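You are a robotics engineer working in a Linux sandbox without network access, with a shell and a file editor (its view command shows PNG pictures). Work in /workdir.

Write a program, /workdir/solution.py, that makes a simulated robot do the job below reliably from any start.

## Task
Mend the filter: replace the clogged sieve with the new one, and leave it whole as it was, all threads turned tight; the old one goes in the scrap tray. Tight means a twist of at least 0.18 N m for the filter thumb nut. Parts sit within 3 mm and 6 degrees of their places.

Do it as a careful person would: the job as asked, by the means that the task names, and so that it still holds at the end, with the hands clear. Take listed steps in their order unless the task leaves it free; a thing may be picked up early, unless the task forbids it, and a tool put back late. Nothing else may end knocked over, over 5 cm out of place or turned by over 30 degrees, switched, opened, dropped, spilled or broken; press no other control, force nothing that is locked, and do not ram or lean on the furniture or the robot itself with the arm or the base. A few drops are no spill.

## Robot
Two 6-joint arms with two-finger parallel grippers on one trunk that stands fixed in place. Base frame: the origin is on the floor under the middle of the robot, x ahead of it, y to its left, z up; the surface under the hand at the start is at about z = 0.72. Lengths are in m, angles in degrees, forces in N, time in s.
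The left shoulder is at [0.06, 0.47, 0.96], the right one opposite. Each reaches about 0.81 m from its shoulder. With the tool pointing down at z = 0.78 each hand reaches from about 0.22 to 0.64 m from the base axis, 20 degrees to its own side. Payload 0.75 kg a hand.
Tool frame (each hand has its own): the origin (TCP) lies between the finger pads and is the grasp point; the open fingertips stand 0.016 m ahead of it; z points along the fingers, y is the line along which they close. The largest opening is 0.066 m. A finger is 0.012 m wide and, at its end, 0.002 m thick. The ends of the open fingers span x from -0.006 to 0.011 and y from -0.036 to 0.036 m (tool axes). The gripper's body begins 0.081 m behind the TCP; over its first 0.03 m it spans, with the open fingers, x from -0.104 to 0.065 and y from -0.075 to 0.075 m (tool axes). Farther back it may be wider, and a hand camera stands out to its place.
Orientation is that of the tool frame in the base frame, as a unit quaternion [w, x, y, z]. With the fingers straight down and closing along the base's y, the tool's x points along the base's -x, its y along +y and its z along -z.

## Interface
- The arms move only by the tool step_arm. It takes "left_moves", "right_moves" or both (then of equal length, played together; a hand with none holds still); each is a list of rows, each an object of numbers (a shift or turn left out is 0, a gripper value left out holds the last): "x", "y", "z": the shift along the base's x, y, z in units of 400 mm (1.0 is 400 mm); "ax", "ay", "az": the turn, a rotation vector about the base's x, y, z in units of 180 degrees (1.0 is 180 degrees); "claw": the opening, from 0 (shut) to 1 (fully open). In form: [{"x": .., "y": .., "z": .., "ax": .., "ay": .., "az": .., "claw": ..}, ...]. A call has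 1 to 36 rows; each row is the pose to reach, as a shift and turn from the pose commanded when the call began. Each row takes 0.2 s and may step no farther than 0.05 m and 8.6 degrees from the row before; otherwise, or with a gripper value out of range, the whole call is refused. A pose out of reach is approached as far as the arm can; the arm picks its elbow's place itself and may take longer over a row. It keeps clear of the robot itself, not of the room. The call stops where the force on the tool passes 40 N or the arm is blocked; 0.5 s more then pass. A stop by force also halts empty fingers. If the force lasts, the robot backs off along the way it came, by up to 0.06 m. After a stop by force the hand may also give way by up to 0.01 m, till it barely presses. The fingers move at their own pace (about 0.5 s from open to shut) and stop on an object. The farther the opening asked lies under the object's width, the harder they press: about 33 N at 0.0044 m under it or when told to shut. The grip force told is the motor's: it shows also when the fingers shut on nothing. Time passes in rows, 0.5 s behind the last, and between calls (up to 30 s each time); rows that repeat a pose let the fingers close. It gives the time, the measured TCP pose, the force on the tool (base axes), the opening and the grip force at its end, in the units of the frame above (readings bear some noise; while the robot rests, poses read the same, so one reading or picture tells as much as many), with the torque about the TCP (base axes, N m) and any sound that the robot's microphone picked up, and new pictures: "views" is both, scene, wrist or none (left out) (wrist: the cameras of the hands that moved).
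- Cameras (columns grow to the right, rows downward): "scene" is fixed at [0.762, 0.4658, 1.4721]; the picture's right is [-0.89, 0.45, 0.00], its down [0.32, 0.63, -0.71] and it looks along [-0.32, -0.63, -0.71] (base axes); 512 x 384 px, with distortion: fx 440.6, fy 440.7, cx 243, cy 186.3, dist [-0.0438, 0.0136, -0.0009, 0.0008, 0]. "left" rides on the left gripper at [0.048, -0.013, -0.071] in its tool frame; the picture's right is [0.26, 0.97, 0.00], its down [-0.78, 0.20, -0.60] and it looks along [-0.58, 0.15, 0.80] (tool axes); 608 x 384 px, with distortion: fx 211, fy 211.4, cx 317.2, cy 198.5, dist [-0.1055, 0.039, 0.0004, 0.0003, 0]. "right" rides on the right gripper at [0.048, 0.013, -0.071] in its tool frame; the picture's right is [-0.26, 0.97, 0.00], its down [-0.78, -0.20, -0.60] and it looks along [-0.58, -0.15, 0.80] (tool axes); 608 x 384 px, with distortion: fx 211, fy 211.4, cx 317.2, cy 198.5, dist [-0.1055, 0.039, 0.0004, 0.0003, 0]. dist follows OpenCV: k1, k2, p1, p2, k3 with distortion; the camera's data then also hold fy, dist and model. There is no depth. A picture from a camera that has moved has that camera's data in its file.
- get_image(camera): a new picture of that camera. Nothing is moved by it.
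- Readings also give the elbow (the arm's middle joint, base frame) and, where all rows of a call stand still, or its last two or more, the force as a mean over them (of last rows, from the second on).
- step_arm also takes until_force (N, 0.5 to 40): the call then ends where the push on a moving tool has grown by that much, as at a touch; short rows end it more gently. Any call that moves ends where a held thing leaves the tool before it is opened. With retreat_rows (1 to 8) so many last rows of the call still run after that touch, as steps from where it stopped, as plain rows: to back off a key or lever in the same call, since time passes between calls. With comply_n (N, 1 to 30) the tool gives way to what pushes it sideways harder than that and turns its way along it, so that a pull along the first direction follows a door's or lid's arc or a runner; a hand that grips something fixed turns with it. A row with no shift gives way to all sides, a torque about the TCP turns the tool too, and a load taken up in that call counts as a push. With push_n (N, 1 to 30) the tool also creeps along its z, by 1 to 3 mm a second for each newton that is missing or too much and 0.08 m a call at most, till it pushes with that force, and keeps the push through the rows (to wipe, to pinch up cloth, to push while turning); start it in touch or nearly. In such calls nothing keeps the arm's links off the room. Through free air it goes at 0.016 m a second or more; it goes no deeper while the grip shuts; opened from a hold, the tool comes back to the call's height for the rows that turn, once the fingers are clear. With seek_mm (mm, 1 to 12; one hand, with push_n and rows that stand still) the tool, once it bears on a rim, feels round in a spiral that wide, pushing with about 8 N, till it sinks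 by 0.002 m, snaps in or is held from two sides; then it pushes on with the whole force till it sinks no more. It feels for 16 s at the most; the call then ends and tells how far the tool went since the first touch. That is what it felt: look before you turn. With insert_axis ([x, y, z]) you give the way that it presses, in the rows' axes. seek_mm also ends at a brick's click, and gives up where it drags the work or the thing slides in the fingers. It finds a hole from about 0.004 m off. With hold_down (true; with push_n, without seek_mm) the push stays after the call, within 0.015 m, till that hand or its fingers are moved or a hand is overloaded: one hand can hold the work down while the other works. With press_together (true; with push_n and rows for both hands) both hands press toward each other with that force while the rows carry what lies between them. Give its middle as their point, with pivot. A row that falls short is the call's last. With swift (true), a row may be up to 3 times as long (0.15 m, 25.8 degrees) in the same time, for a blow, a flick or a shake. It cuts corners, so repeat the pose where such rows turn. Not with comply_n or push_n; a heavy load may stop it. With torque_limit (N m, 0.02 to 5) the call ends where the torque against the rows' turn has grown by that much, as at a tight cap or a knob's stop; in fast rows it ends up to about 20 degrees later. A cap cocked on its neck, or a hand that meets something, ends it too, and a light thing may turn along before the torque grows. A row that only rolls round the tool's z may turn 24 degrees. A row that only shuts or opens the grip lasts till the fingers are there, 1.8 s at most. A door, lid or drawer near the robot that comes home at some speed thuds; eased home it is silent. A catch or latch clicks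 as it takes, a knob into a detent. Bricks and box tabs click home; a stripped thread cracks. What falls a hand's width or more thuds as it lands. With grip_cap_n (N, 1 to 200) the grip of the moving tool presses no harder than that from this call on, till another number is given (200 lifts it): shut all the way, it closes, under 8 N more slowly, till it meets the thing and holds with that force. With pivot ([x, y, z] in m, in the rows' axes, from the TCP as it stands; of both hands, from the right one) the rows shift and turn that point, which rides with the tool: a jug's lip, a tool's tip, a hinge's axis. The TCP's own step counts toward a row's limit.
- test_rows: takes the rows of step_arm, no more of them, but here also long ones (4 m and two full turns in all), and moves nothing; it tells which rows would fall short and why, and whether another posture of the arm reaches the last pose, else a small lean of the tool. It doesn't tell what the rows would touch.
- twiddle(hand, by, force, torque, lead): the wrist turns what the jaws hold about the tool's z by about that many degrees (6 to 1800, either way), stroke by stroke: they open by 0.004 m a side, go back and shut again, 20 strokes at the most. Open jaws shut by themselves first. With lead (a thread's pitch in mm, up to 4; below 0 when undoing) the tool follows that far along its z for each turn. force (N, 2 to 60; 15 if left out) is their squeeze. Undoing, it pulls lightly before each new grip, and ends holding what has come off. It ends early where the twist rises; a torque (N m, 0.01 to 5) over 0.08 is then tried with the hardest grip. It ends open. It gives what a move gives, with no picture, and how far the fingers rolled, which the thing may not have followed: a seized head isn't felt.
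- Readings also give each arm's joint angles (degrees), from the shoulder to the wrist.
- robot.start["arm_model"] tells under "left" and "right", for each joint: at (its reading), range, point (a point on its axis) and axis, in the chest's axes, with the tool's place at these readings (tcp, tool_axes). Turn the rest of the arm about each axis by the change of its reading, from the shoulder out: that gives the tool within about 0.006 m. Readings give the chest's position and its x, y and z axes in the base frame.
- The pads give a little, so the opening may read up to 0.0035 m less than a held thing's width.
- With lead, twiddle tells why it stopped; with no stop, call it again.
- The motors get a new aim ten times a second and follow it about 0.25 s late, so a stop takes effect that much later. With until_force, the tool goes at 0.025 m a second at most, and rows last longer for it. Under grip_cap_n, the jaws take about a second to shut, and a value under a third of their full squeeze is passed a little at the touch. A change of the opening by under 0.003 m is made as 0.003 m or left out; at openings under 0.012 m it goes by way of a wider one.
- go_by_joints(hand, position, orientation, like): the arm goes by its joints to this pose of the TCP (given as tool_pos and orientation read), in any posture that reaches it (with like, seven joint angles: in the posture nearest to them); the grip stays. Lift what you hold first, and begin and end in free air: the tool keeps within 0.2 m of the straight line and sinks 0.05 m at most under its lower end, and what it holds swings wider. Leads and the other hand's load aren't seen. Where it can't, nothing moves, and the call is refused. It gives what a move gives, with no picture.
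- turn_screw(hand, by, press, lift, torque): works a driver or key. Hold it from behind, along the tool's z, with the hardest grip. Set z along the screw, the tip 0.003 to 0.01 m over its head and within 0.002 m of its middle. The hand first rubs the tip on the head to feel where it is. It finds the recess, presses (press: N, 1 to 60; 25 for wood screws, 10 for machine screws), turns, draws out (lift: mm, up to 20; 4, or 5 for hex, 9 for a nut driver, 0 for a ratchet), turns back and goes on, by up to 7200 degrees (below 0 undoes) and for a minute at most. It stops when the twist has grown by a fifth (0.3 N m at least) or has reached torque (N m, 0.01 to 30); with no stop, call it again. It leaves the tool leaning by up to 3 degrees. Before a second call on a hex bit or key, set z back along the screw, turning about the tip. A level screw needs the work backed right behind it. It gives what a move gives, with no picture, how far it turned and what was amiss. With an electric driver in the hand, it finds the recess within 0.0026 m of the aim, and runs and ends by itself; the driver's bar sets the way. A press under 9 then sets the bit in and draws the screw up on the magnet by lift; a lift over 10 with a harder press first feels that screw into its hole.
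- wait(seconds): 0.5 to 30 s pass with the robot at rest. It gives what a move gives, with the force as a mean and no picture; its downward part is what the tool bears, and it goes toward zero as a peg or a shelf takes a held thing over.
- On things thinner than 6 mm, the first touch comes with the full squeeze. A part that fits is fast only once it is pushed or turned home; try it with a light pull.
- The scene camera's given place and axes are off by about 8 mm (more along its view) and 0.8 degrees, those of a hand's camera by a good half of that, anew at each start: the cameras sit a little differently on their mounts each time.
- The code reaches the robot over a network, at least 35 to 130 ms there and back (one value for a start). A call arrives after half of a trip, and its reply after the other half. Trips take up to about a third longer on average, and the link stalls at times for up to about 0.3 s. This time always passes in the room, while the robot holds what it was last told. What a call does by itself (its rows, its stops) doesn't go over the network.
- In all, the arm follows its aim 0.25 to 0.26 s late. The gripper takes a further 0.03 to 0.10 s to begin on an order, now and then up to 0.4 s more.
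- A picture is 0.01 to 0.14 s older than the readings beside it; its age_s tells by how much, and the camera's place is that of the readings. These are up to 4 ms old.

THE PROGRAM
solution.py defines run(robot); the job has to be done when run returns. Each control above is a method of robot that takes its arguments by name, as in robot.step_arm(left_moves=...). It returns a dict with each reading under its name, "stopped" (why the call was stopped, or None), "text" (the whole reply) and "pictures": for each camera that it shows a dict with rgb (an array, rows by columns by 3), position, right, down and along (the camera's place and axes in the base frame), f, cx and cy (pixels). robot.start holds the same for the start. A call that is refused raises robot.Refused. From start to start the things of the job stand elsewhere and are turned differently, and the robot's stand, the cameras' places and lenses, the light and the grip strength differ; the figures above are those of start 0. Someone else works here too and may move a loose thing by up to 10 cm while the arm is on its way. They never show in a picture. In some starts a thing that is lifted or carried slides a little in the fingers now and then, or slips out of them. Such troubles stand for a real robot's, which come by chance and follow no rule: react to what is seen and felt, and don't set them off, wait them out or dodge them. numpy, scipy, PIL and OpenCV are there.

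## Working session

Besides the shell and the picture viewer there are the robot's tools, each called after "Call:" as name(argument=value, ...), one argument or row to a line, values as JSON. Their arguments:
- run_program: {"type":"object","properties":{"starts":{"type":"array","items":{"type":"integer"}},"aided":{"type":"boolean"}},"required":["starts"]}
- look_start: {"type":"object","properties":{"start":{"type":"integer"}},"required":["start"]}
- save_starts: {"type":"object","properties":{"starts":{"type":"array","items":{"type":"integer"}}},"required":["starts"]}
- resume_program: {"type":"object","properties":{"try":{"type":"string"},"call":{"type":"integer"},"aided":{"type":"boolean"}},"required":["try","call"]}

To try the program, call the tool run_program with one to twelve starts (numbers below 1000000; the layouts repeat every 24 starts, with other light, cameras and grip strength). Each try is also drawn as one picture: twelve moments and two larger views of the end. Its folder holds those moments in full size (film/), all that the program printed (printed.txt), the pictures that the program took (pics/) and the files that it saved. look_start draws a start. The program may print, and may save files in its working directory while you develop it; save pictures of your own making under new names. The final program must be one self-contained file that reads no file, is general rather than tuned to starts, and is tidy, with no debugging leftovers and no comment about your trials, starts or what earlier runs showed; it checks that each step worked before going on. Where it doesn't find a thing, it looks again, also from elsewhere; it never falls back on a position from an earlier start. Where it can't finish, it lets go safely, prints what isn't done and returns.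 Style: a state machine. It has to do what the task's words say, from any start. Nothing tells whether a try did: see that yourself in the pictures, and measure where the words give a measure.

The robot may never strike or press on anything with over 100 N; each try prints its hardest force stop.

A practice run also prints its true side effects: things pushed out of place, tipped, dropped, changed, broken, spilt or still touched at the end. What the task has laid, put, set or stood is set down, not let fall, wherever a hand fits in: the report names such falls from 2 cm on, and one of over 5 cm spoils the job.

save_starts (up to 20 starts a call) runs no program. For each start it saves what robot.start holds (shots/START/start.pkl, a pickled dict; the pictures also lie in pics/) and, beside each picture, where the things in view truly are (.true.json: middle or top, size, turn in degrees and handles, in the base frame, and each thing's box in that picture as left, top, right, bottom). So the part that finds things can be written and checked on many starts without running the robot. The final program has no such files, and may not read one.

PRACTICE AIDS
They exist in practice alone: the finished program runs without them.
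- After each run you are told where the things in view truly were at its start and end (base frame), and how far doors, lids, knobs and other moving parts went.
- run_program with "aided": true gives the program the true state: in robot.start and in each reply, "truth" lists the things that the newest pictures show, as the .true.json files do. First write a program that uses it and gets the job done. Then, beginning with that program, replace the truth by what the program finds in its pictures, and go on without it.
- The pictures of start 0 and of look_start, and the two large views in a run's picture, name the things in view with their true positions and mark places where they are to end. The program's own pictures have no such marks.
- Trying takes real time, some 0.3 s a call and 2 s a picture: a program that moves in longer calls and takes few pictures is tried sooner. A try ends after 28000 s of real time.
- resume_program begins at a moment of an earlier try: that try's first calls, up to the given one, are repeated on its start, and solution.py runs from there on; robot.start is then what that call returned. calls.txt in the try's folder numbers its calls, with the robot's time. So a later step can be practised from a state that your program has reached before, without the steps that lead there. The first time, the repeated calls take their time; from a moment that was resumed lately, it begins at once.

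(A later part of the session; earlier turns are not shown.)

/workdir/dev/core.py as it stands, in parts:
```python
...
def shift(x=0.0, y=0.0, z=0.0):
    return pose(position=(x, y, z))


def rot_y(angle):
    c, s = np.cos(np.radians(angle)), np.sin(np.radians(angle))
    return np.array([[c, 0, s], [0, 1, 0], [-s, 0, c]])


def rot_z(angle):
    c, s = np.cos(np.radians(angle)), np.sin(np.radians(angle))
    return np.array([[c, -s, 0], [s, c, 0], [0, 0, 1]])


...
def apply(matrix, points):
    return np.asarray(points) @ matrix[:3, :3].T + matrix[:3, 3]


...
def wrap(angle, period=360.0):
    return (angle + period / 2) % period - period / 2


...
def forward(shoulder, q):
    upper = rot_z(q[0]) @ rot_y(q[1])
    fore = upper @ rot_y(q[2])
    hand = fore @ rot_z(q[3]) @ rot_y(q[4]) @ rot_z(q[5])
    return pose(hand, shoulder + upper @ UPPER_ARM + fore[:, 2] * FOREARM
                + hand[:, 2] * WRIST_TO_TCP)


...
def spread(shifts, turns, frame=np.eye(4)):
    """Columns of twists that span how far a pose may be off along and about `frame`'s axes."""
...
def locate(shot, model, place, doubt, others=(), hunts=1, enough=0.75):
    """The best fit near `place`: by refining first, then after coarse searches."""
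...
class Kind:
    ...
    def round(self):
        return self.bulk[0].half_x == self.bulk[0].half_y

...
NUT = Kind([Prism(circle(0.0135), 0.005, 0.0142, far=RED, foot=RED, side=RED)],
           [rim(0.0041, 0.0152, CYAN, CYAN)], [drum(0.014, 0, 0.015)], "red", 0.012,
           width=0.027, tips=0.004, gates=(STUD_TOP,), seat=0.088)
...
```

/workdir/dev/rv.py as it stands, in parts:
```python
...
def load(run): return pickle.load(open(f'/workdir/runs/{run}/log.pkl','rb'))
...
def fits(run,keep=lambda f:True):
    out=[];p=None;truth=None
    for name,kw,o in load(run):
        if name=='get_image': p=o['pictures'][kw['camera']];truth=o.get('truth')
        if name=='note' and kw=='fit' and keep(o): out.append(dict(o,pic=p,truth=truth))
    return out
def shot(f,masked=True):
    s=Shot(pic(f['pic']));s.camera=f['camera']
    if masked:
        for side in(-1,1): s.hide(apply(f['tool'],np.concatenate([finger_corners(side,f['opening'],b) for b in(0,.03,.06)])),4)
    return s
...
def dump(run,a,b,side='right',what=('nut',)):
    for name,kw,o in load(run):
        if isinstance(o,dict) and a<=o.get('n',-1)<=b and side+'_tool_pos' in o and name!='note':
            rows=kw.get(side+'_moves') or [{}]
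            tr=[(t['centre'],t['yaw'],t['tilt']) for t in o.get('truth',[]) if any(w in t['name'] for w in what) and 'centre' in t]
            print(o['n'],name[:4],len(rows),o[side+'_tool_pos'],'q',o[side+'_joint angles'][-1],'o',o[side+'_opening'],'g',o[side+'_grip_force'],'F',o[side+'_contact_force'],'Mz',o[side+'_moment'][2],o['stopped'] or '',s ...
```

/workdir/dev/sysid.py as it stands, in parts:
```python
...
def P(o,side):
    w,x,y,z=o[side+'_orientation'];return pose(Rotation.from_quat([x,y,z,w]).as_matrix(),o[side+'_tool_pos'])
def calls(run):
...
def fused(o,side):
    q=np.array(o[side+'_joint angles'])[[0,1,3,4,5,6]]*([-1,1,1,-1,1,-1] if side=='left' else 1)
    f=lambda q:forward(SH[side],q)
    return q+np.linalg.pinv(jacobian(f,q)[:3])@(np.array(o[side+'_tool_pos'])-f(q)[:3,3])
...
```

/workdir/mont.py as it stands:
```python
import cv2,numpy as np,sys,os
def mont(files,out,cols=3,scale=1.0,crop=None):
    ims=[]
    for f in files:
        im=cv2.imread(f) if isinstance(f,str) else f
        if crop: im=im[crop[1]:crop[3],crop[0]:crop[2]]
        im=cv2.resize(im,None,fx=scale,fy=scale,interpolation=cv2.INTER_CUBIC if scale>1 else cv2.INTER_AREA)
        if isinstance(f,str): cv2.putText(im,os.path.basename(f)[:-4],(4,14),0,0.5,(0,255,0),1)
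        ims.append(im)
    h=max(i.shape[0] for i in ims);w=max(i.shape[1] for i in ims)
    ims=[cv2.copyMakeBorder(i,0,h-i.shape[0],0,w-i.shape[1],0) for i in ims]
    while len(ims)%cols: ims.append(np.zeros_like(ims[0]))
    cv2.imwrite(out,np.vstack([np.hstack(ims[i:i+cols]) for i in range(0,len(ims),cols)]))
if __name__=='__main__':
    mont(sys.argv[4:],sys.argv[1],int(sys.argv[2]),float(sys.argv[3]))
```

```bash
cd /workdir && cat > dev/ikfit.py <<'E'
import sys;sys.path.insert(0,'/workdir/dev')
from sysid import *
def fkj(q):
    R0=rot_z(q[0]);U=R0@rot_y(q[1]);F=U@rot_y(q[2]);A=F@rot_z(q[3]);B=A@rot_y(q[4]);H=B@rot_z(q[5])
    e=U@UPPER_ARM;w=e+F[:,2]*FOREARM;p=w+H[:,2]*WRIST_TO_TCP
    ax=np.array([UP,R0[:,1],R0[:,1],F[:,2],A[:,1],H[:,2]]);d=p-np.array([np.zeros(3),np.zeros(3),e,w,w,w])
    J=np.empty((6,6));J[3:]=ax.T
    J[0]=ax[:,1]*d[:,2]-ax[:,2]*d[:,1];J[1]=ax[:,2]*d[:,0]-ax[:,0]*d[:,2];J[2]=ax[:,0]*d[:,1]-ax[:,1]*d[:,0]
    return p,H,J
def ik(q,T,lam,w,tp,tr,mn=0):
    W=np.array([1,1,1,w,w,w])
    for it in range(100):
        p,H,J=fkj(q);D=T[:3,:3]@H.T;r=.5*np.array([D[2,1]-D[1,2],D[0,2]-D[2,0],D[1,0]-D[0,1]]);dp=T[:3,3]-p
        if it>=mn and dp@dp<tp*tp and r@r<tr*tr: break
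        J=J*W[:,None];q=q+np.degrees(J.T@np.linalg.solve(J@J.T+lam*lam*np.eye(6),W*np.r_[dp,r]))
    return q
def prep(runs):
    C=sum((calls(r) for r in runs),[]);out=[]
    for c in C:
        s=c['side'];q=fused(c['o'],s);st=np.linalg.norm(apply(forward(np.zeros(3),q),(0,0,-WRIST_TO_TCP)))
        out.append(dict(key=(c['run'],s),n=c['n'],path=c['path'],q=q,q0=fused(c['prev'],s),st=st,free=c['o'][s+'_grip_force']<2))
    return out
def simulate(C,ticks,*a):
    eff={}
    for c in C:
        k=c['key'];P=c['path']
        if c['st']<.55: eff.pop(k,None);c['eff']=P[1:];continue
        q=eff.get(k,P[0]);E=[]
        for A,B in zip(P[:-1],P[1:]):
            d=B-A;d[5]=wrap(d[5])
            for t in range(ticks):
                q=ik(q,forward(np.zeros(3),A+d*(t+1)/ticks),*a) if a else A+d*(t+1)/ticks
            E.append(q)
        eff[k]=q;c['eff']=np.array(E)
def score(C,j=2,lo=.565):
    tot=[];par=[]
    for k in sorted({c['key'] for c in C}):
        S=[c for c in C if c['key']==k and c['free'] and c['st']>lo]
        if len(S)<30: continue
        D,Fr=np.meshgrid(np.arange(-1,.5,.05),np.arange(0,.7,.05));res=[]
        for c in S:
            q=np.full(D.shape,c['q0'][j])
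            for e in c['eff'][:,j]: q=np.clip(q,e-D-Fr,e-D+Fr)
            res.append(q-c['q'][j])
        res=np.abs(np.array(res));b=np.unravel_index(res.mean(0).argmin(),D.shape);tot+=list(res[:,b[0],b[1]]);par.append((D[b].round(2),Fr[b].round(2)))
    return np.mean(tot),np.percentile(tot,95),len(tot),par
if __name__=='__main__':
    C=prep(['033_start%d'%s for s in(3,7,0,16)]);pickle.dump(C,open('/workdir/tmp/ikc.pkl','wb'))
    simulate(C,1);print('exact',score(C))
    for ticks in(1,2):
      for lam,w in((.01,1),(.03,1),(.05,1),(.1,1),(.03,.3),(.05,.3),(.1,.3)):
        simulate(C,ticks,lam,w,1e-3,1e-2);print(ticks,lam,w,'%.3f %.3f'%score(C)[:2],flush=True)
E
timeout 560 python3 dev/ikfit.py
```

```text
exact (np.float64(0.3172451402309935), np.float64(1.0129904575512672), 312, [(np.float64(-0.6), np.float64(0.4)), (np.float64(-0.5), np.float64(0.35)), (np.float64(-0.2), np.float64(0.65)), (np.float64(-0.45), np.float64(0.55))])
1 0.01 1 0.321 0.960
1 0.03 1 0.329 1.093
1 0.05 1 0.340 1.012
1 0.1 1 0.375 1.218
1 0.03 0.3 0.332 1.118
1 0.05 0.3 0.372 1.181
1 0.1 0.3 0.429 1.396
2 0.01 1 0.317 0.974
2 0.03 1 0.317 1.001
2 0.05 1 0.326 1.038
2 0.1 1 0.368 1.165
2 0.03 0.3 0.318 1.012
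2 0.05 0.3 0.337 1.139
2 0.1 0.3 0.414 1.346
```

```bash
cd /workdir && cat > tmp/r.py <<'E'
import sys;sys.path.insert(0,'/workdir/dev')
from ikfit import *
C=pickle.load(open('/workdir/tmp/ikc.pkl','rb'));simulate(C,1)
for lo,hi in((0,.5),(.5,.55),(.55,.57),(.57,.58),(.58,.6)):
    S=[c for c in C if c['free'] and lo<c['st']<hi]
    out=[]
    for sg in(1,-1):
        L=np.array([c['path'][-1][2]-c['q'][2] for c in S if sg*(c['path'][-1][2]-c['path'][-2][2])>1.2]);out+=[len(L),L.mean().round(2) if len(L) else 0,L.std().round(2) if len(L) else 0]
    L=np.array([c['path'][-1][2]-c['q'][2] for c in S]);print(lo,hi,len(S),out,np.percentile(L,[2,16,50,84,98]))
S=[c for c in C if c['free'] and c['st']>.565 and len(c['path'])==2]
X=np.array([np.r_[1,(c['path'][-1]-c['q0'])[[1,2,4]],(c['path'][-1]-c['path'][0])[[1,2,4]]] for c in S]);
for j in(1,2,4):
    Y=np.array([(c['q']-c['q0'])[j] for c in S]);k=np.linalg.lstsq(X,Y,rcond=None)[0];print(j,len(S),k,(Y-X@k).std(),Y.std())
for c in S[:60]: print(c['key'][0][-3:],c['n'],'%.3f'%c['st'],'c-q0',(c['path'][-1]-c['q0'])[[1,2,4]],'dc',(c['path'][-1]-c['path'][0])[[1,2,4]],'dq',(c['q']-c['q0'])[[1,2,4]])
E
python3 tmp/r.py | sed 's/[][]/ /g' | tr -s ' '
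```

```text
0 0.5 73 2, np.float64(-0.08), np.float64(0.0), 5, np.float64(-0.78), np.float64(0.17) -1.16 -0.92 -0.57 -0.18 0.07 
0.5 0.55 101 1, np.float64(-0.29), np.float64(0.0), 10, np.float64(-1.09), np.float64(0.22) -1.23 -0.77 -0.52 -0.24 0.18 
0.55 0.57 24 1, np.float64(0.68), np.float64(0.0), 4, np.float64(-1.04), np.float64(0.56) -1.56 -0.78 -0.39 0.17 0.56 
0.57 0.58 77 3, np.float64(-0.07), np.float64(0.6), 4, np.float64(-1.32), np.float64(0.57) -1.61 -0.94 -0.57 -0.34 0.12 
0.58 0.6 265 9, np.float64(0.1), np.float64(0.71), 24, np.float64(-0.93), np.float64(0.65) -1.82 -1. -0.47 0.15 0.75 
1 187 0.57 0.33 0.08 0.01 -0.04 -0.12 0.02 0.22727610133406148 0.3535983456904275
2 187 0.18 0.03 0.26 -0.01 0.02 0.45 -0.07 0.42160353206499224 0.7489566856879765
4 187 0.17 -0.01 0.37 0.94 -0.08 -0.39 0.03 0.36438655681990995 0.8135588412926745
rt3 27 0.587 c-q0 -2.53 -1.7 1.26 dc -1.6 -1.65 1.9 dq -0.15 -0.5 1.02 
rt3 35 0.587 c-q0 -2.67 -1.77 1.2 dc -1.82 -1.32 1.78 dq 0.15 -1.61 2.07 
rt3 139 0.584 c-q0 -1.36 -1.34 -0.04 dc -0.9 -0.73 -0.25 dq 0.24 -0.26 -0.18 
rt3 140 0.585 c-q0 -2.67 -0.64 0.21 dc -1.07 0.43 0.07 dq 0.01 -0.53 0.56 
rt3 141 0.585 c-q0 -1.39 -0.64 -0.04 dc 1.28 -0.53 0.3 dq -0.05 0.01 -0.26 
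rt3 146 0.588 c-q0 -2.67 -1.54 1.06 dc -1.22 -1.38 1.32 dq -0.06 -1.08 1.26 
rt3 150 0.586 c-q0 -1.41 1.24 -1.56 dc -0.01 1.99 -1.84 dq 0.02 1.6 -1.62 
rt3 151 0.587 c-q0 -1.41 -0.59 -0.08 dc 0.02 -0.23 -0.13 dq -0.04 -0.84 0.68 
rt3 152 0.586 c-q0 -1.41 0.51 -0.83 dc -0.04 0.26 -0.08 dq 0. 0.24 -0.55 
rt3 153 0.586 c-q0 -1.41 0.4 -0.32 dc 0. 0.13 -0.05 dq 0.02 0.29 0.08 
rt3 154 0.586 c-q0 -1.41 0.14 -0.45 dc 0.02 0.03 -0.05 dq 0.03 -0.24 0.34 
rt3 155 0.586 c-q0 -1.41 0.45 -0.89 dc 0.03 0.06 -0.1 dq 0.02 -0.07 0.02 
rt3 156 0.586 c-q0 -1.42 0.58 -1.01 dc 0.02 0.07 -0.1 dq 0.01 0.01 -0.2 
rt3 157 0.586 c-q0 -0.12 -0.32 -0.15 dc 1.31 -0.89 0.66 dq 0.58 0.07 0.2 
rt3 158 0.587 c-q0 -2.89 -0.32 -0.77 dc -2.19 0.07 -0.42 dq -0.36 -0.45 -0.48 
rt3 159 0.586 c-q0 -1.46 0.63 0.55 dc 1.06 0.5 0.84 dq -0.31 0.66 0.66 
rt3 164 0.588 c-q0 -2.73 -1.38 0.9 dc -1.25 -1.05 0.83 dq -0. -1.88 1.82 
rt3 168 0.586 c-q0 -1.49 2.49 -3.12 dc 0.01 2.18 -2.67 dq -0.02 1.95 -2.55 
rt3 169 0.586 c-q0 -1.49 0.67 -0.69 dc -0.02 0.13 -0.12 dq 0.01 0.23 -0.17 
rt3 170 0.586 c-q0 -1.49 0.47 -0.25 dc 0.01 0.03 0.27 dq 0. 0.02 0.42 
rt3 171 0.586 c-q0 -1.49 0.48 -0.93 dc 0. 0.03 -0.26 dq -0. -0.27 0.12 
rt3 172 0.586 c-q0 -1.49 0.86 -1.17 dc -0. 0.1 -0.13 dq 0.04 -0.13 0.05 
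rt3 173 0.586 c-q0 -1.49 1.05 -1.3 dc 0.04 0.06 -0.08 dq 0. 0.01 -0.09 
rt3 174 0.585 c-q0 -1.49 1.15 -1.31 dc 0. 0.11 -0.1 dq -0.03 1.1 -1.29 
rt3 175 0.585 c-q0 -2.85 -0.09 0.34 dc -1.39 -0.15 0.36 dq 0.02 -0.25 0.84 
rt3 176 0.586 c-q0 -2.82 -0.09 -1.05 dc 0.05 -0.25 -0.55 dq -0.18 -0.29 -0.8 
rt3 177 0.585 c-q0 -1.53 0.82 0.39 dc 1.11 0.62 0.64 dq -0.02 0.06 0.98 
rt3 182 0.586 c-q0 -2.85 -1.26 0.53 dc -1.32 -1.21 1.03 dq -0.42 -0.42 0.38 
rt3 186 0.584 c-q0 -1.5 2.58 -1.65 dc 0. 2.19 -1.25 dq -0.03 2.31 -1.58 
rt3 187 0.585 c-q0 -2.71 -0.12 0.08 dc -1.24 -0.39 0.16 dq 0.01 -1.01 1.08 
rt3 188 0.584 c-q0 -1.52 1.25 -1.11 dc 1.2 0.36 -0.11 dq -0.02 0.66 -0.83 
rt3 189 0.584 c-q0 -1.52 -0.11 0.03 dc -0.02 -0.7 0.31 dq -0. 0. 0.2 
rt3 194 0.585 c-q0 -2.85 -1.25 0.48 dc -1.3 -1.21 0.8 dq -0.07 -0.84 0.54 
rt3 198 0.585 c-q0 -1.54 1.11 0.18 dc 0.02 1.03 0.56 dq -0.04 0.38 0.8 
rt3 199 0.584 c-q0 -1.54 0.85 -0.95 dc -0.04 0.13 -0.32 dq 0.02 0.47 -0.84 
rt3 200 0.584 c-q0 -2.78 -0.07 -0.07 dc -1.22 -0.45 0.03 dq -0.22 0.01 0.23 
rt3 205 0.585 c-q0 -2.86 -1.17 0.48 dc -1.31 -1.19 1.02 dq -0.01 -1.67 1.24 
rt3 209 0.583 c-q0 -1.55 1.91 -1.19 dc 0. 1.98 -0.82 dq -0.02 2.02 -1.27 
rt3 210 0.582 c-q0 -2.99 -0.07 -0.33 dc -1.45 0.03 -0.42 dq -0.57 0.08 -0.34 
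rt3 211 0.582 c-q0 -0.2 -0.07 0.01 dc 2.22 0.08 -0. dq 0.5 0.01 0.01 
rt3 212 0.581 c-q0 -2.9 -0.07 0.06 dc -2.2 0.01 0.05 dq -0.77 0.83 -0.39 
rt3 218 0.581 c-q0 -2.75 -1. 0.68 dc -1.28 -0.86 0.89 dq -0.1 -0.52 0.88 
rt3 222 0.581 c-q0 -0.33 -0.06 -0.25 dc 1.09 0.14 0.03 dq 0.47 -0.19 0.03 
rt3 223 0.583 c-q0 -1.55 -0.94 0.39 dc -0.74 -1.07 0.66 dq 0.02 -1.4 1.29 
rt3 224 0.583 c-q0 -0.07 0.01 -0.32 dc 1.49 -0.45 0.58 dq 0.76 0.18 -0.01 
rt3 225 0.583 c-q0 -2.91 0.01 -0.52 dc -2.07 0.18 -0.21 dq -0.27 0.02 0.01 
rt3 226 0.583 c-q0 -1.6 -0.57 -0.33 dc 1.04 -0.55 0.2 dq -0.1 -0.02 -0.33 
rt3 227 0.582 c-q0 -1.6 -0.01 -0.03 dc -0.1 0.53 -0.02 dq -0. 0.16 -0.14 
rt7 26 0.586 c-q0 -0.35 -0.23 -1.59 dc 0.37 0.6 -1.21 dq 0.42 0.16 -1.34 
rt7 28 0.587 c-q0 -2.52 -1.73 1.28 dc -1.75 -1.33 1.53 dq -0.15 -0.66 1.46 
rt7 47 0.570 c-q0 -2.46 -1.57 0.92 dc -1.01 -1.06 0.65 dq -0.45 0.11 0.58 
rt7 51 0.570 c-q0 -0.21 -0.68 -0.57 dc 1.07 -0.1 -0.78 dq 0.52 0.01 -0.5 
rt7 52 0.571 c-q0 -2.28 -0.68 0.1 dc -1.54 0.01 0.16 dq 0.03 -0.3 0.33 
rt7 58 0.572 c-q0 -2.45 -1.71 0.96 dc -1.1 -0.95 0.76 dq -0.12 -0.68 0.93 
rt7 62 0.572 c-q0 -0.15 -0.65 -0.52 dc 1.27 0.01 -0.49 dq 0.28 0.08 -1.01 
rt7 63 0.571 c-q0 -0.43 -0.65 0.67 dc 0. 0.08 0.18 dq 0.31 0.21 -0.09 
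rt7 64 0.572 c-q0 -2.48 -0.65 0.7 dc -1.74 0.21 -0.07 dq -0.09 -0.09 0.8 
rt7 65 0.572 c-q0 -2.37 -0.65 -0.31 dc 0.01 -0.09 -0.2 dq -0.19 0. -0.31 
rt7 70 0.574 c-q0 -2.5 -1.68 0.96 dc -1.06 -1.1 0.74 dq -0.18 -0.92 0.97 
rt7 74 0.574 c-q0 0.21 -0.6 -0.07 dc 1.7 0.07 -0.39 dq 0.89 -0.1 -0.05 
```

```bash
cd /workdir && cat > tmp/r2.py <<'E'
import sys,time;sys.path.insert(0,'/workdir/dev')
from ikfit import *
C=pickle.load(open('/workdir/tmp/ikc.pkl','rb'));simulate(C,1)
print('exact %.3f %.3f'%(score(C)[0],score(C,4)[0]))
R=[]
for ticks in (int(sys.argv[1]),):
  for w in(.05,.1,.2,.35,.5,1):
    for lam in(.003,.01,.02,.04):
      for tp,tr in((5e-4,1e-2),(1e-3,1e-2),(1e-3,2e-2),(2e-3,2e-2),(2e-3,1e-2)):
        simulate(C,ticks,lam,w,tp,tr);R.append((score(C)[0]+score(C,4)[0],ticks,w,lam,tp,tr))
for r in sorted(R)[:10]: print(np.round(r,4).tolist())
E
(timeout 570 python3 tmp/r2.py 1 > tmp/o1.txt &  timeout 570 python3 tmp/r2.py 2 > tmp/o2.txt; wait); cat tmp/o1.txt tmp/o2.txt
```

```text
exact 0.317 0.300
[0.6164, 1.0, 0.5, 0.01, 0.002, 0.01]
[0.6165, 1.0, 1.0, 0.01, 0.002, 0.01]
[0.6169, 1.0, 1.0, 0.02, 0.002, 0.01]
[0.6186, 1.0, 0.5, 0.02, 0.002, 0.01]
[0.6198, 1.0, 0.5, 0.01, 0.002, 0.02]
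[0.6198, 1.0, 1.0, 0.01, 0.002, 0.02]
[0.6202, 1.0, 0.35, 0.02, 0.002, 0.01]
[0.6213, 1.0, 1.0, 0.02, 0.002, 0.02]
[0.6213, 1.0, 0.1, 0.003, 0.0005, 0.01]
[0.6215, 1.0, 0.2, 0.003, 0.0005, 0.01]
exact 0.317 0.300
[0.6081, 2.0, 0.2, 0.01, 0.002, 0.01]
[0.6083, 2.0, 0.05, 0.003, 0.002, 0.01]
[0.6085, 2.0, 0.35, 0.01, 0.002, 0.01]
[0.6085, 2.0, 1.0, 0.02, 0.002, 0.01]
[0.6086, 2.0, 0.5, 0.01, 0.002, 0.01]
[0.6087, 2.0, 0.5, 0.02, 0.002, 0.01]
[0.6088, 2.0, 1.0, 0.01, 0.002, 0.01]
[0.6088, 2.0, 0.35, 0.02, 0.002, 0.01]
[0.6091, 2.0, 0.1, 0.003, 0.002, 0.01]
[0.6091, 2.0, 0.1, 0.01, 0.002, 0.01]
```

```bash
cd /workdir && cat > tmp/r3.py <<'E'
import sys,time;sys.path.insert(0,'/workdir/dev')
from ikfit import *
C=pickle.load(open('/workdir/tmp/ikc.pkl','rb'));C=[c for c in C if c['free'] and c['st']>.565]
def sim(C,seed,*a):
    for c in C:
        c['eff']=np.array([ik(np.r_[c[seed][:5],B[5]],forward(np.zeros(3),B),*a) for B in c['path'][-1:]])
for c in C: c['eff']=c['path'][-1:]
print('exact %.3f %.3f'%(score(C)[0],score(C,4)[0]))
R=[]
for seed in (sys.argv[1],):
  for w in(.1,.2,.35,.5,1):
    for lam in(.003,.01,.02,.04,.07):
      for tp,tr in((5e-4,5e-3),(5e-4,1e-2),(1e-3,1e-2),(1e-3,2e-2),(2e-3,2e-2),(2e-3,1e-2)):
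        sim(C,seed,lam,w,tp,tr);R.append((score(C)[0]+score(C,4)[0],w,lam,tp,tr))
for r in sorted(R)[:6]: print(np.round(r,4).tolist())
E
(timeout 570 python3 tmp/r3.py q0 > tmp/o1.txt &  timeout 570 python3 tmp/r3.py q > tmp/o2.txt; wait); cat tmp/o1.txt tmp/o2.txt
cat > tmp/r.py <<'E'
import sys;sys.path.insert(0,'/workdir/dev')
from sysid import *
C=calls('033_start3')
for c in C:
    if 164<=c['n']<=178: print(c['n'],c['o']['time_s'],c['o']['left_joint angles'],c['o']['left_tool_pos'],c['path'][-1][[1,2,4]],{k:round(v,5) for k,v in c['kw']['left_moves'][-1].items()},c['o']['left_contact_force'])
print(C[100]['o']['text'])
E
python3 tmp/r.py | sed "s/[][',]/ /g" | tr -s ' '
```

```text
exact 0.317 0.300
[0.5968, 0.35, 0.04, 0.0005, 0.005]
[0.5968, 0.35, 0.04, 0.0005, 0.01]
[0.6014, 0.5, 0.07, 0.0005, 0.005]
[0.6014, 0.5, 0.07, 0.0005, 0.01]
[0.6016, 0.5, 0.04, 0.0005, 0.005]
[0.6016, 0.5, 0.04, 0.0005, 0.01]
exact 0.317 0.300
[0.2584, 0.1, 0.07, 0.001, 0.01]
[0.2584, 0.1, 0.07, 0.001, 0.02]
[0.2584, 0.1, 0.07, 0.002, 0.01]
[0.2584, 0.1, 0.07, 0.002, 0.02]
[0.263, 0.1, 0.07, 0.0005, 0.01]
[0.2841, 0.2, 0.07, 0.001, 0.01]
164 266.9 41.8 56.3 0.0 39.2 1.7 86.3 164.7 0.4842 0.0821 0.8486 53.56 39.73 85.41 { x : 0.00674 y : -0.0048 z : 0.04537 ax : -0.00503 ay : -0.00641 az : 0.00205 claw : 0.68182} -1.5 2.0 -4.5 
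165 268.2 41.8 56.3 0.0 39.1 1.8 86.0 164.7 0.4853 0.081 0.8493 54.8 38.94 86.09 { x : -0.00276 y : 0.00201 z : -0.02112 ax : 0.00419 ay : 0.00473 az : -0.00018 claw : 0.68182} 4.1 -3.4 -0.3 
166 271.8 41.8 56.3 0.0 38.6 1.7 86.5 -164.0 0.4854 0.0811 0.8515 54.8 38.94 86.09 { x : 0.0 y : 0.0 z : 0.0 ax : 0.00306 ay : 0.00414 az : 0.16788 claw : 0.68182} -0.1 -0.4 -0.3 
168 272.9 41.8 56.3 0.0 40.6 2.2 84.0 -165.3 0.4851 0.0791 0.8416 54.81 41.12 83.43 { x : -0.00102 y : -0.0039 z : -0.02858 ax : -0.00358 ay : -0.00047 az : -0.00192 claw : 0.68182} 7.1 -5.2 2.0 
169 273.7 41.8 56.3 0.0 40.8 1.9 83.8 -165.3 0.4854 0.08 0.8403 54.79 41.26 83.3 { x : 0.00135 y : 0.0018 z : -0.00128 ax : 0.00102 ay : -0.00092 az : 0.00128 claw : 0.68182} 7.0 -6.7 1.6 
170 274.5 41.8 56.3 0.0 40.8 1.9 84.2 -165.3 0.4844 0.0812 0.8402 54.8 41.28 83.58 { x : -0.00327 y : 0.00039 z : -0.00052 ax : 0.00043 ay : 0.00191 az : -4e-05 claw : 0.68182} -10.7 10.1 -0.8 
171 275.4 41.8 56.3 0.0 40.6 1.9 84.4 -165.3 0.4849 0.0807 0.8416 54.8 41.32 83.32 { x : 0.00138 y : -0.00139 z : -0.00044 ax : -0.00114 ay : -0.00067 az : 0.00021 claw : 0.68182} -13.7 12.6 0.1 
172 276.2 41.8 56.3 0.0 40.4 1.9 84.4 -165.3 0.4851 0.0805 0.8419 54.8 41.41 83.19 { x : -0.00011 y : -0.00027 z : -0.00129 ax : -0.00019 ay : -3e-05 az : 2e-05 claw : 0.68182} -14.1 11.8 0.0 
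173 277.0 41.8 56.3 0.0 40.4 2.2 84.3 -165.3 0.4848 0.0797 0.8419 54.84 41.47 83.11 { x : -0.00023 y : -0.00013 z : -0.0017 ax : -3e-05 ay : 0.00017 az : 2e-05 claw : 0.68182} -9.2 8.1 1.1 
174 277.9 41.8 56.3 0.0 41.5 2.2 83.0 -165.3 0.4847 0.0796 0.8365 54.84 41.58 83.01 { x : 0.00138 y : 0.00191 z : -0.00153 ax : 0.00089 ay : -0.00073 az : 1e-05 claw : 0.68182} 7.5 -7.9 1.1 
175 278.7 41.8 56.3 0.0 41.3 2.0 83.9 -165.3 0.4838 0.0815 0.8376 53.45 41.43 83.37 { x : 0.00348 y : -0.00284 z : 0.03704 ax : -0.00408 ay : -0.00511 az : -0.00018 claw : 0.68182} 0.5 -0.1 -3.6 
176 279.6 41.8 56.1 0.0 41.0 2.0 83.1 -165.3 0.4871 0.0786 0.8409 53.5 41.19 82.83 { x : 0.00376 y : -0.00624 z : 0.00231 ax : -0.00392 ay : -0.00202 az : 0.00031 claw : 0.68182} 12.0 -9.9 -3.4 
177 280.4 41.8 56.1 0.0 41.0 2.3 84.0 -165.3 0.4837 0.0802 0.8409 54.61 41.81 83.46 { x : -0.01254 y : 0.01096 z : -0.03644 ax : 0.00866 ay : 0.00991 az : -0.00011 claw : 0.68182} 0.2 -0.7 1.3 
178 281.6 41.8 56.1 0.0 40.8 2.2 84.1 -165.3 0.4845 0.0797 0.8422 54.58 40.98 83.63 { x : 0.00488 y : -0.00512 z : 0.01145 ax : -0.00279 ay : -0.00264 az : -1e-05 claw : 0.0} -11.6 9.6 0.3 
time_s: 217.3
left_tool_pos: 0.4173 0.3195 0.7456 
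left_orientation: -0.018 0.036 0.999 -0.007 
left_contact_force: -2.0 0.6 -3.1 
left_mean force: -1.18 0.56 -2.93 
left_moment: 0.01 -0.14 0.01 
left_opening: 0.0448
left_grip_force: 0.1
left_joint angles: 22.1 32.1 0.0 110.2 2.3 39.4 16.2 
left_elbow: 0.2541 0.3911 1.1829 
right_tool_pos: 0.2947 -0.4522 1.0553 
right_orientation: 0.011 0.002 1.0 0.024 
right_contact_force: 0.2 -0.1 -0.4 
right_mean force: 0.05 -0.07 0.06 
right_moment: -0.02 -0.03 -0.04 
right_opening: 0.0661
right_grip_force: 0.1
right_joint angles: 2.2 -24.3 0.0 114.9 2.6 88.2 2.2 
right_elbow: -0.0091 -0.4729 1.258 
left joints allow a turn about the tool s z of: 190.0 -160.0 
chest position: -0.0 -0.0 0.96 
chest axes: 1.0 0.0 0.0 0.0 1.0 0.0 0.0 0.0 1.0 
```

```bash
cd /workdir && cat > tmp/r.py <<'E'
import sys;sys.path.insert(0,'/workdir/dev')
from ikfit import *
for run,s in(('033_start3','left'),('033_start7','left'),('033_start13','right')):
  C=[c for c in calls(run) if c['side']==s and c['o'][s+'_grip_force']<2]
  for c in C:
    c['q']=fused(c['o'],s);p,H,J=fkj(c['q']);c['tau']=J.T@np.r_[c['o'][s+'_contact_force'],c['o'][s+'_moment']];c['lag']=c['path'][-1]-c['q'];c['lag'][5]=wrap(c['lag'][5])
    c['st']=np.linalg.norm(p-H[:,2]*WRIST_TO_TCP)
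  for lo,hi in((0,.55),(.57,.6)):
    S=[c for c in C if lo<c['st']<hi]
    if len(S)<10: continue
    for j in range(6):
      L=np.array([c['lag'][j] for c in S]);T=np.array([c['tau'][j] for c in S]);k=np.polyfit(L,T,1)
      print(run,lo,len(S),j,'k %.2f zero at %.2f resid %.3f Nm; lag std %.2f tau std %.2f corr %.2f'%(k[0],-k[1]/k[0],(T-np.polyval(k,L)).std(),L.std(),T.std(),np.corrcoef(L,T)[0,1]))
  if run=='033_start3':
    for c in C:
      if 164<=c['n']<=177: print(c['n'],'lag',c['lag'][[1,2,4]],'tau',c['tau'][[1,2,4]])
E
python3 tmp/r.py | sed "s/[][',]/ /g" | tr -s ' '
```

```text
033_start3 0 69 0 k -0.38 zero at -0.04 resid 0.267 Nm; lag std 0.14 tau std 0.27 corr -0.20
033_start3 0 69 1 k -1.50 zero at -0.90 resid 0.954 Nm; lag std 0.61 tau std 1.32 corr -0.69
033_start3 0 69 2 k -3.75 zero at -0.44 resid 1.442 Nm; lag std 0.28 tau std 1.78 corr -0.59
033_start3 0 69 3 k -0.12 zero at -0.06 resid 0.126 Nm; lag std 0.16 tau std 0.13 corr -0.16
033_start3 0 69 4 k -1.79 zero at 0.00 resid 1.127 Nm; lag std 0.19 tau std 1.18 corr -0.29
033_start3 0 69 5 k -0.14 zero at -0.05 resid 0.051 Nm; lag std 0.33 tau std 0.07 corr -0.69
033_start3 0.57 74 0 k -1.40 zero at 0.01 resid 0.292 Nm; lag std 0.09 tau std 0.32 corr -0.38
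033_start3 0.57 74 1 k -0.67 zero at -0.57 resid 1.488 Nm; lag std 0.67 tau std 1.55 corr -0.29
033_start3 0.57 74 2 k -0.20 zero at 2.97 resid 2.410 Nm; lag std 0.63 tau std 2.41 corr -0.05
033_start3 0.57 74 3 k -0.19 zero at -0.14 resid 0.123 Nm; lag std 0.14 tau std 0.13 corr -0.21
033_start3 0.57 74 4 k -1.52 zero at -0.05 resid 1.932 Nm; lag std 0.43 tau std 2.04 corr -0.32
033_start3 0.57 74 5 k -0.15 zero at -0.09 resid 0.045 Nm; lag std 0.26 tau std 0.06 corr -0.65
164 lag -2.73 0.51 -0.92 tau 2.8 1.82 0.41 
165 lag -1.48 -0.16 0.07 tau -0.34 -1.05 -0.99 
166 lag -1.5 0.31 -0.45 tau 0.16 0.05 -0.03 
168 lag -1.47 0.54 -0.57 tau -2.09 -2.55 -1.65 
169 lag -1.5 0.44 -0.52 tau -1.96 -2.64 -1.81 
170 lag -1.49 0.45 -0.67 tau 2.17 3.66 2.88 
171 lag -1.49 0.76 -1.05 tau 2.09 4.29 3.66 
172 lag -1.53 0.99 -1.23 tau 2.05 4.19 3.55 
173 lag -1.49 1.04 -1.21 tau 0.91 2.66 2.55 
174 lag -1.46 0.06 -0.03 tau -1.91 -2.87 -2.1 
175 lag -2.86 0.15 -0.5 tau 1.92 0.85 -0.2 
176 lag -2.63 0.2 -0.25 tau 0.19 -2.6 -3.03 
177 lag -1.5 0.76 -0.59 tau -0.93 -0.64 -0.23 
033_start7 0.57 109 0 k -0.86 zero at -0.02 resid 0.305 Nm; lag std 0.10 tau std 0.32 corr -0.26
033_start7 0.57 109 1 k -1.04 zero at -0.95 resid 1.653 Nm; lag std 0.63 tau std 1.78 corr -0.36
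033_start7 0.57 109 2 k -0.67 zero at -0.02 resid 2.654 Nm; lag std 0.44 tau std 2.67 corr -0.11
033_start7 0.57 109 3 k 0.04 zero at -0.13 resid 0.126 Nm; lag std 0.09 tau std 0.13 corr 0.03
033_start7 0.57 109 4 k -2.68 zero at -0.02 resid 1.969 Nm; lag std 0.34 tau std 2.17 corr -0.42
033_start7 0.57 109 5 k -0.19 zero at -0.05 resid 0.050 Nm; lag std 0.28 tau std 0.07 corr -0.72
033_start13 0 115 0 k -0.62 zero at 0.09 resid 0.307 Nm; lag std 0.16 tau std 0.32 corr -0.30
033_start13 0 115 1 k -1.24 zero at -0.81 resid 0.946 Nm; lag std 0.59 tau std 1.20 corr -0.61
033_start13 0 115 2 k -2.67 zero at -0.57 resid 1.400 Nm; lag std 0.35 tau std 1.68 corr -0.55
033_start13 0 115 3 k -0.03 zero at -0.51 resid 0.125 Nm; lag std 0.13 tau std 0.12 corr -0.03
033_start13 0 115 4 k -0.41 zero at -0.16 resid 1.063 Nm; lag std 0.25 tau std 1.07 corr -0.10
033_start13 0 115 5 k -0.14 zero at 0.14 resid 0.052 Nm; lag std 0.34 tau std 0.07 corr -0.68
```

```bash
cd /workdir && cat > tmp/r.py <<'E'
import sys,glob;sys.path.insert(0,'/workdir/dev')
from rv import *
for run in ['037_start3','038_start3']+['033_start%d'%s for s in(0,3,5,7,13,16)]:
    F=fits(run,lambda f:f['text']=='examine thumb nut');out=[]
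    for f in F:
        s=shot(f);g=f['ref']
        t=min((t for t in f['truth'] if 'nut' in t['name']),key=lambda t:np.hypot(*(np.array(t['centre'][:2])-g[:2,3])))
        fit=locate(s,NUT.model+NUT.holes,g,spread([.004,.004,.003],[.5,.5,.6],shift(z=.015)),hunts=2)
        out.append('%.1f/%.1f(%d)'%((apply(fit.pose,(0,0,.0075))[2]-.8235)*1e3,(t['centre'][2]-.8235)*1e3,fit.quality*10))
    print(run,' '.join(out))
E
python3 tmp/r.py; for s in 0 3 7 13; do grep -h "grasped" runs/033_start$s/log.txt | awk '{printf "%s ",$5}'; echo; done
```

```text
037_start3 8.2/7.5(8) 7.4/6.5(8) 6.2/5.5(8) 4.7/4.5(8) 3.3/2.5(8) 2.3/1.5(8) 1.3/0.5(9) 0.3/-0.5(8) -0.6/-1.5(8)
038_start3 8.1/7.5(8) 7.5/6.5(9) 6.2/5.5(9) 4.9/4.5(8)
033_start0 
033_start3 
033_start5 
033_start7 
033_start13 
033_start16 
o26.9 o25.3 o26.7 o27.2 o26.7 o27.0 o27.2 
o26.2 o25.2 o26.6 o26.6 o26.9 o26.9 o26.9 o25.2 o26.6 o26.9 o26.6 o26.6 o26.6 o26.6 
o26.8 o25.9 o26.5 o27.0 o26.8 o26.8 o27.2 o25.8 o27.1 o27.2 o26.6 o26.3 o27.1 
o26.2 o27.0 o26.9 o25.3 o27.0 o27.2 o26.2 o26.0 o27.4 o25.8 o26.2 o27.0 o27.2 o25.3 
```

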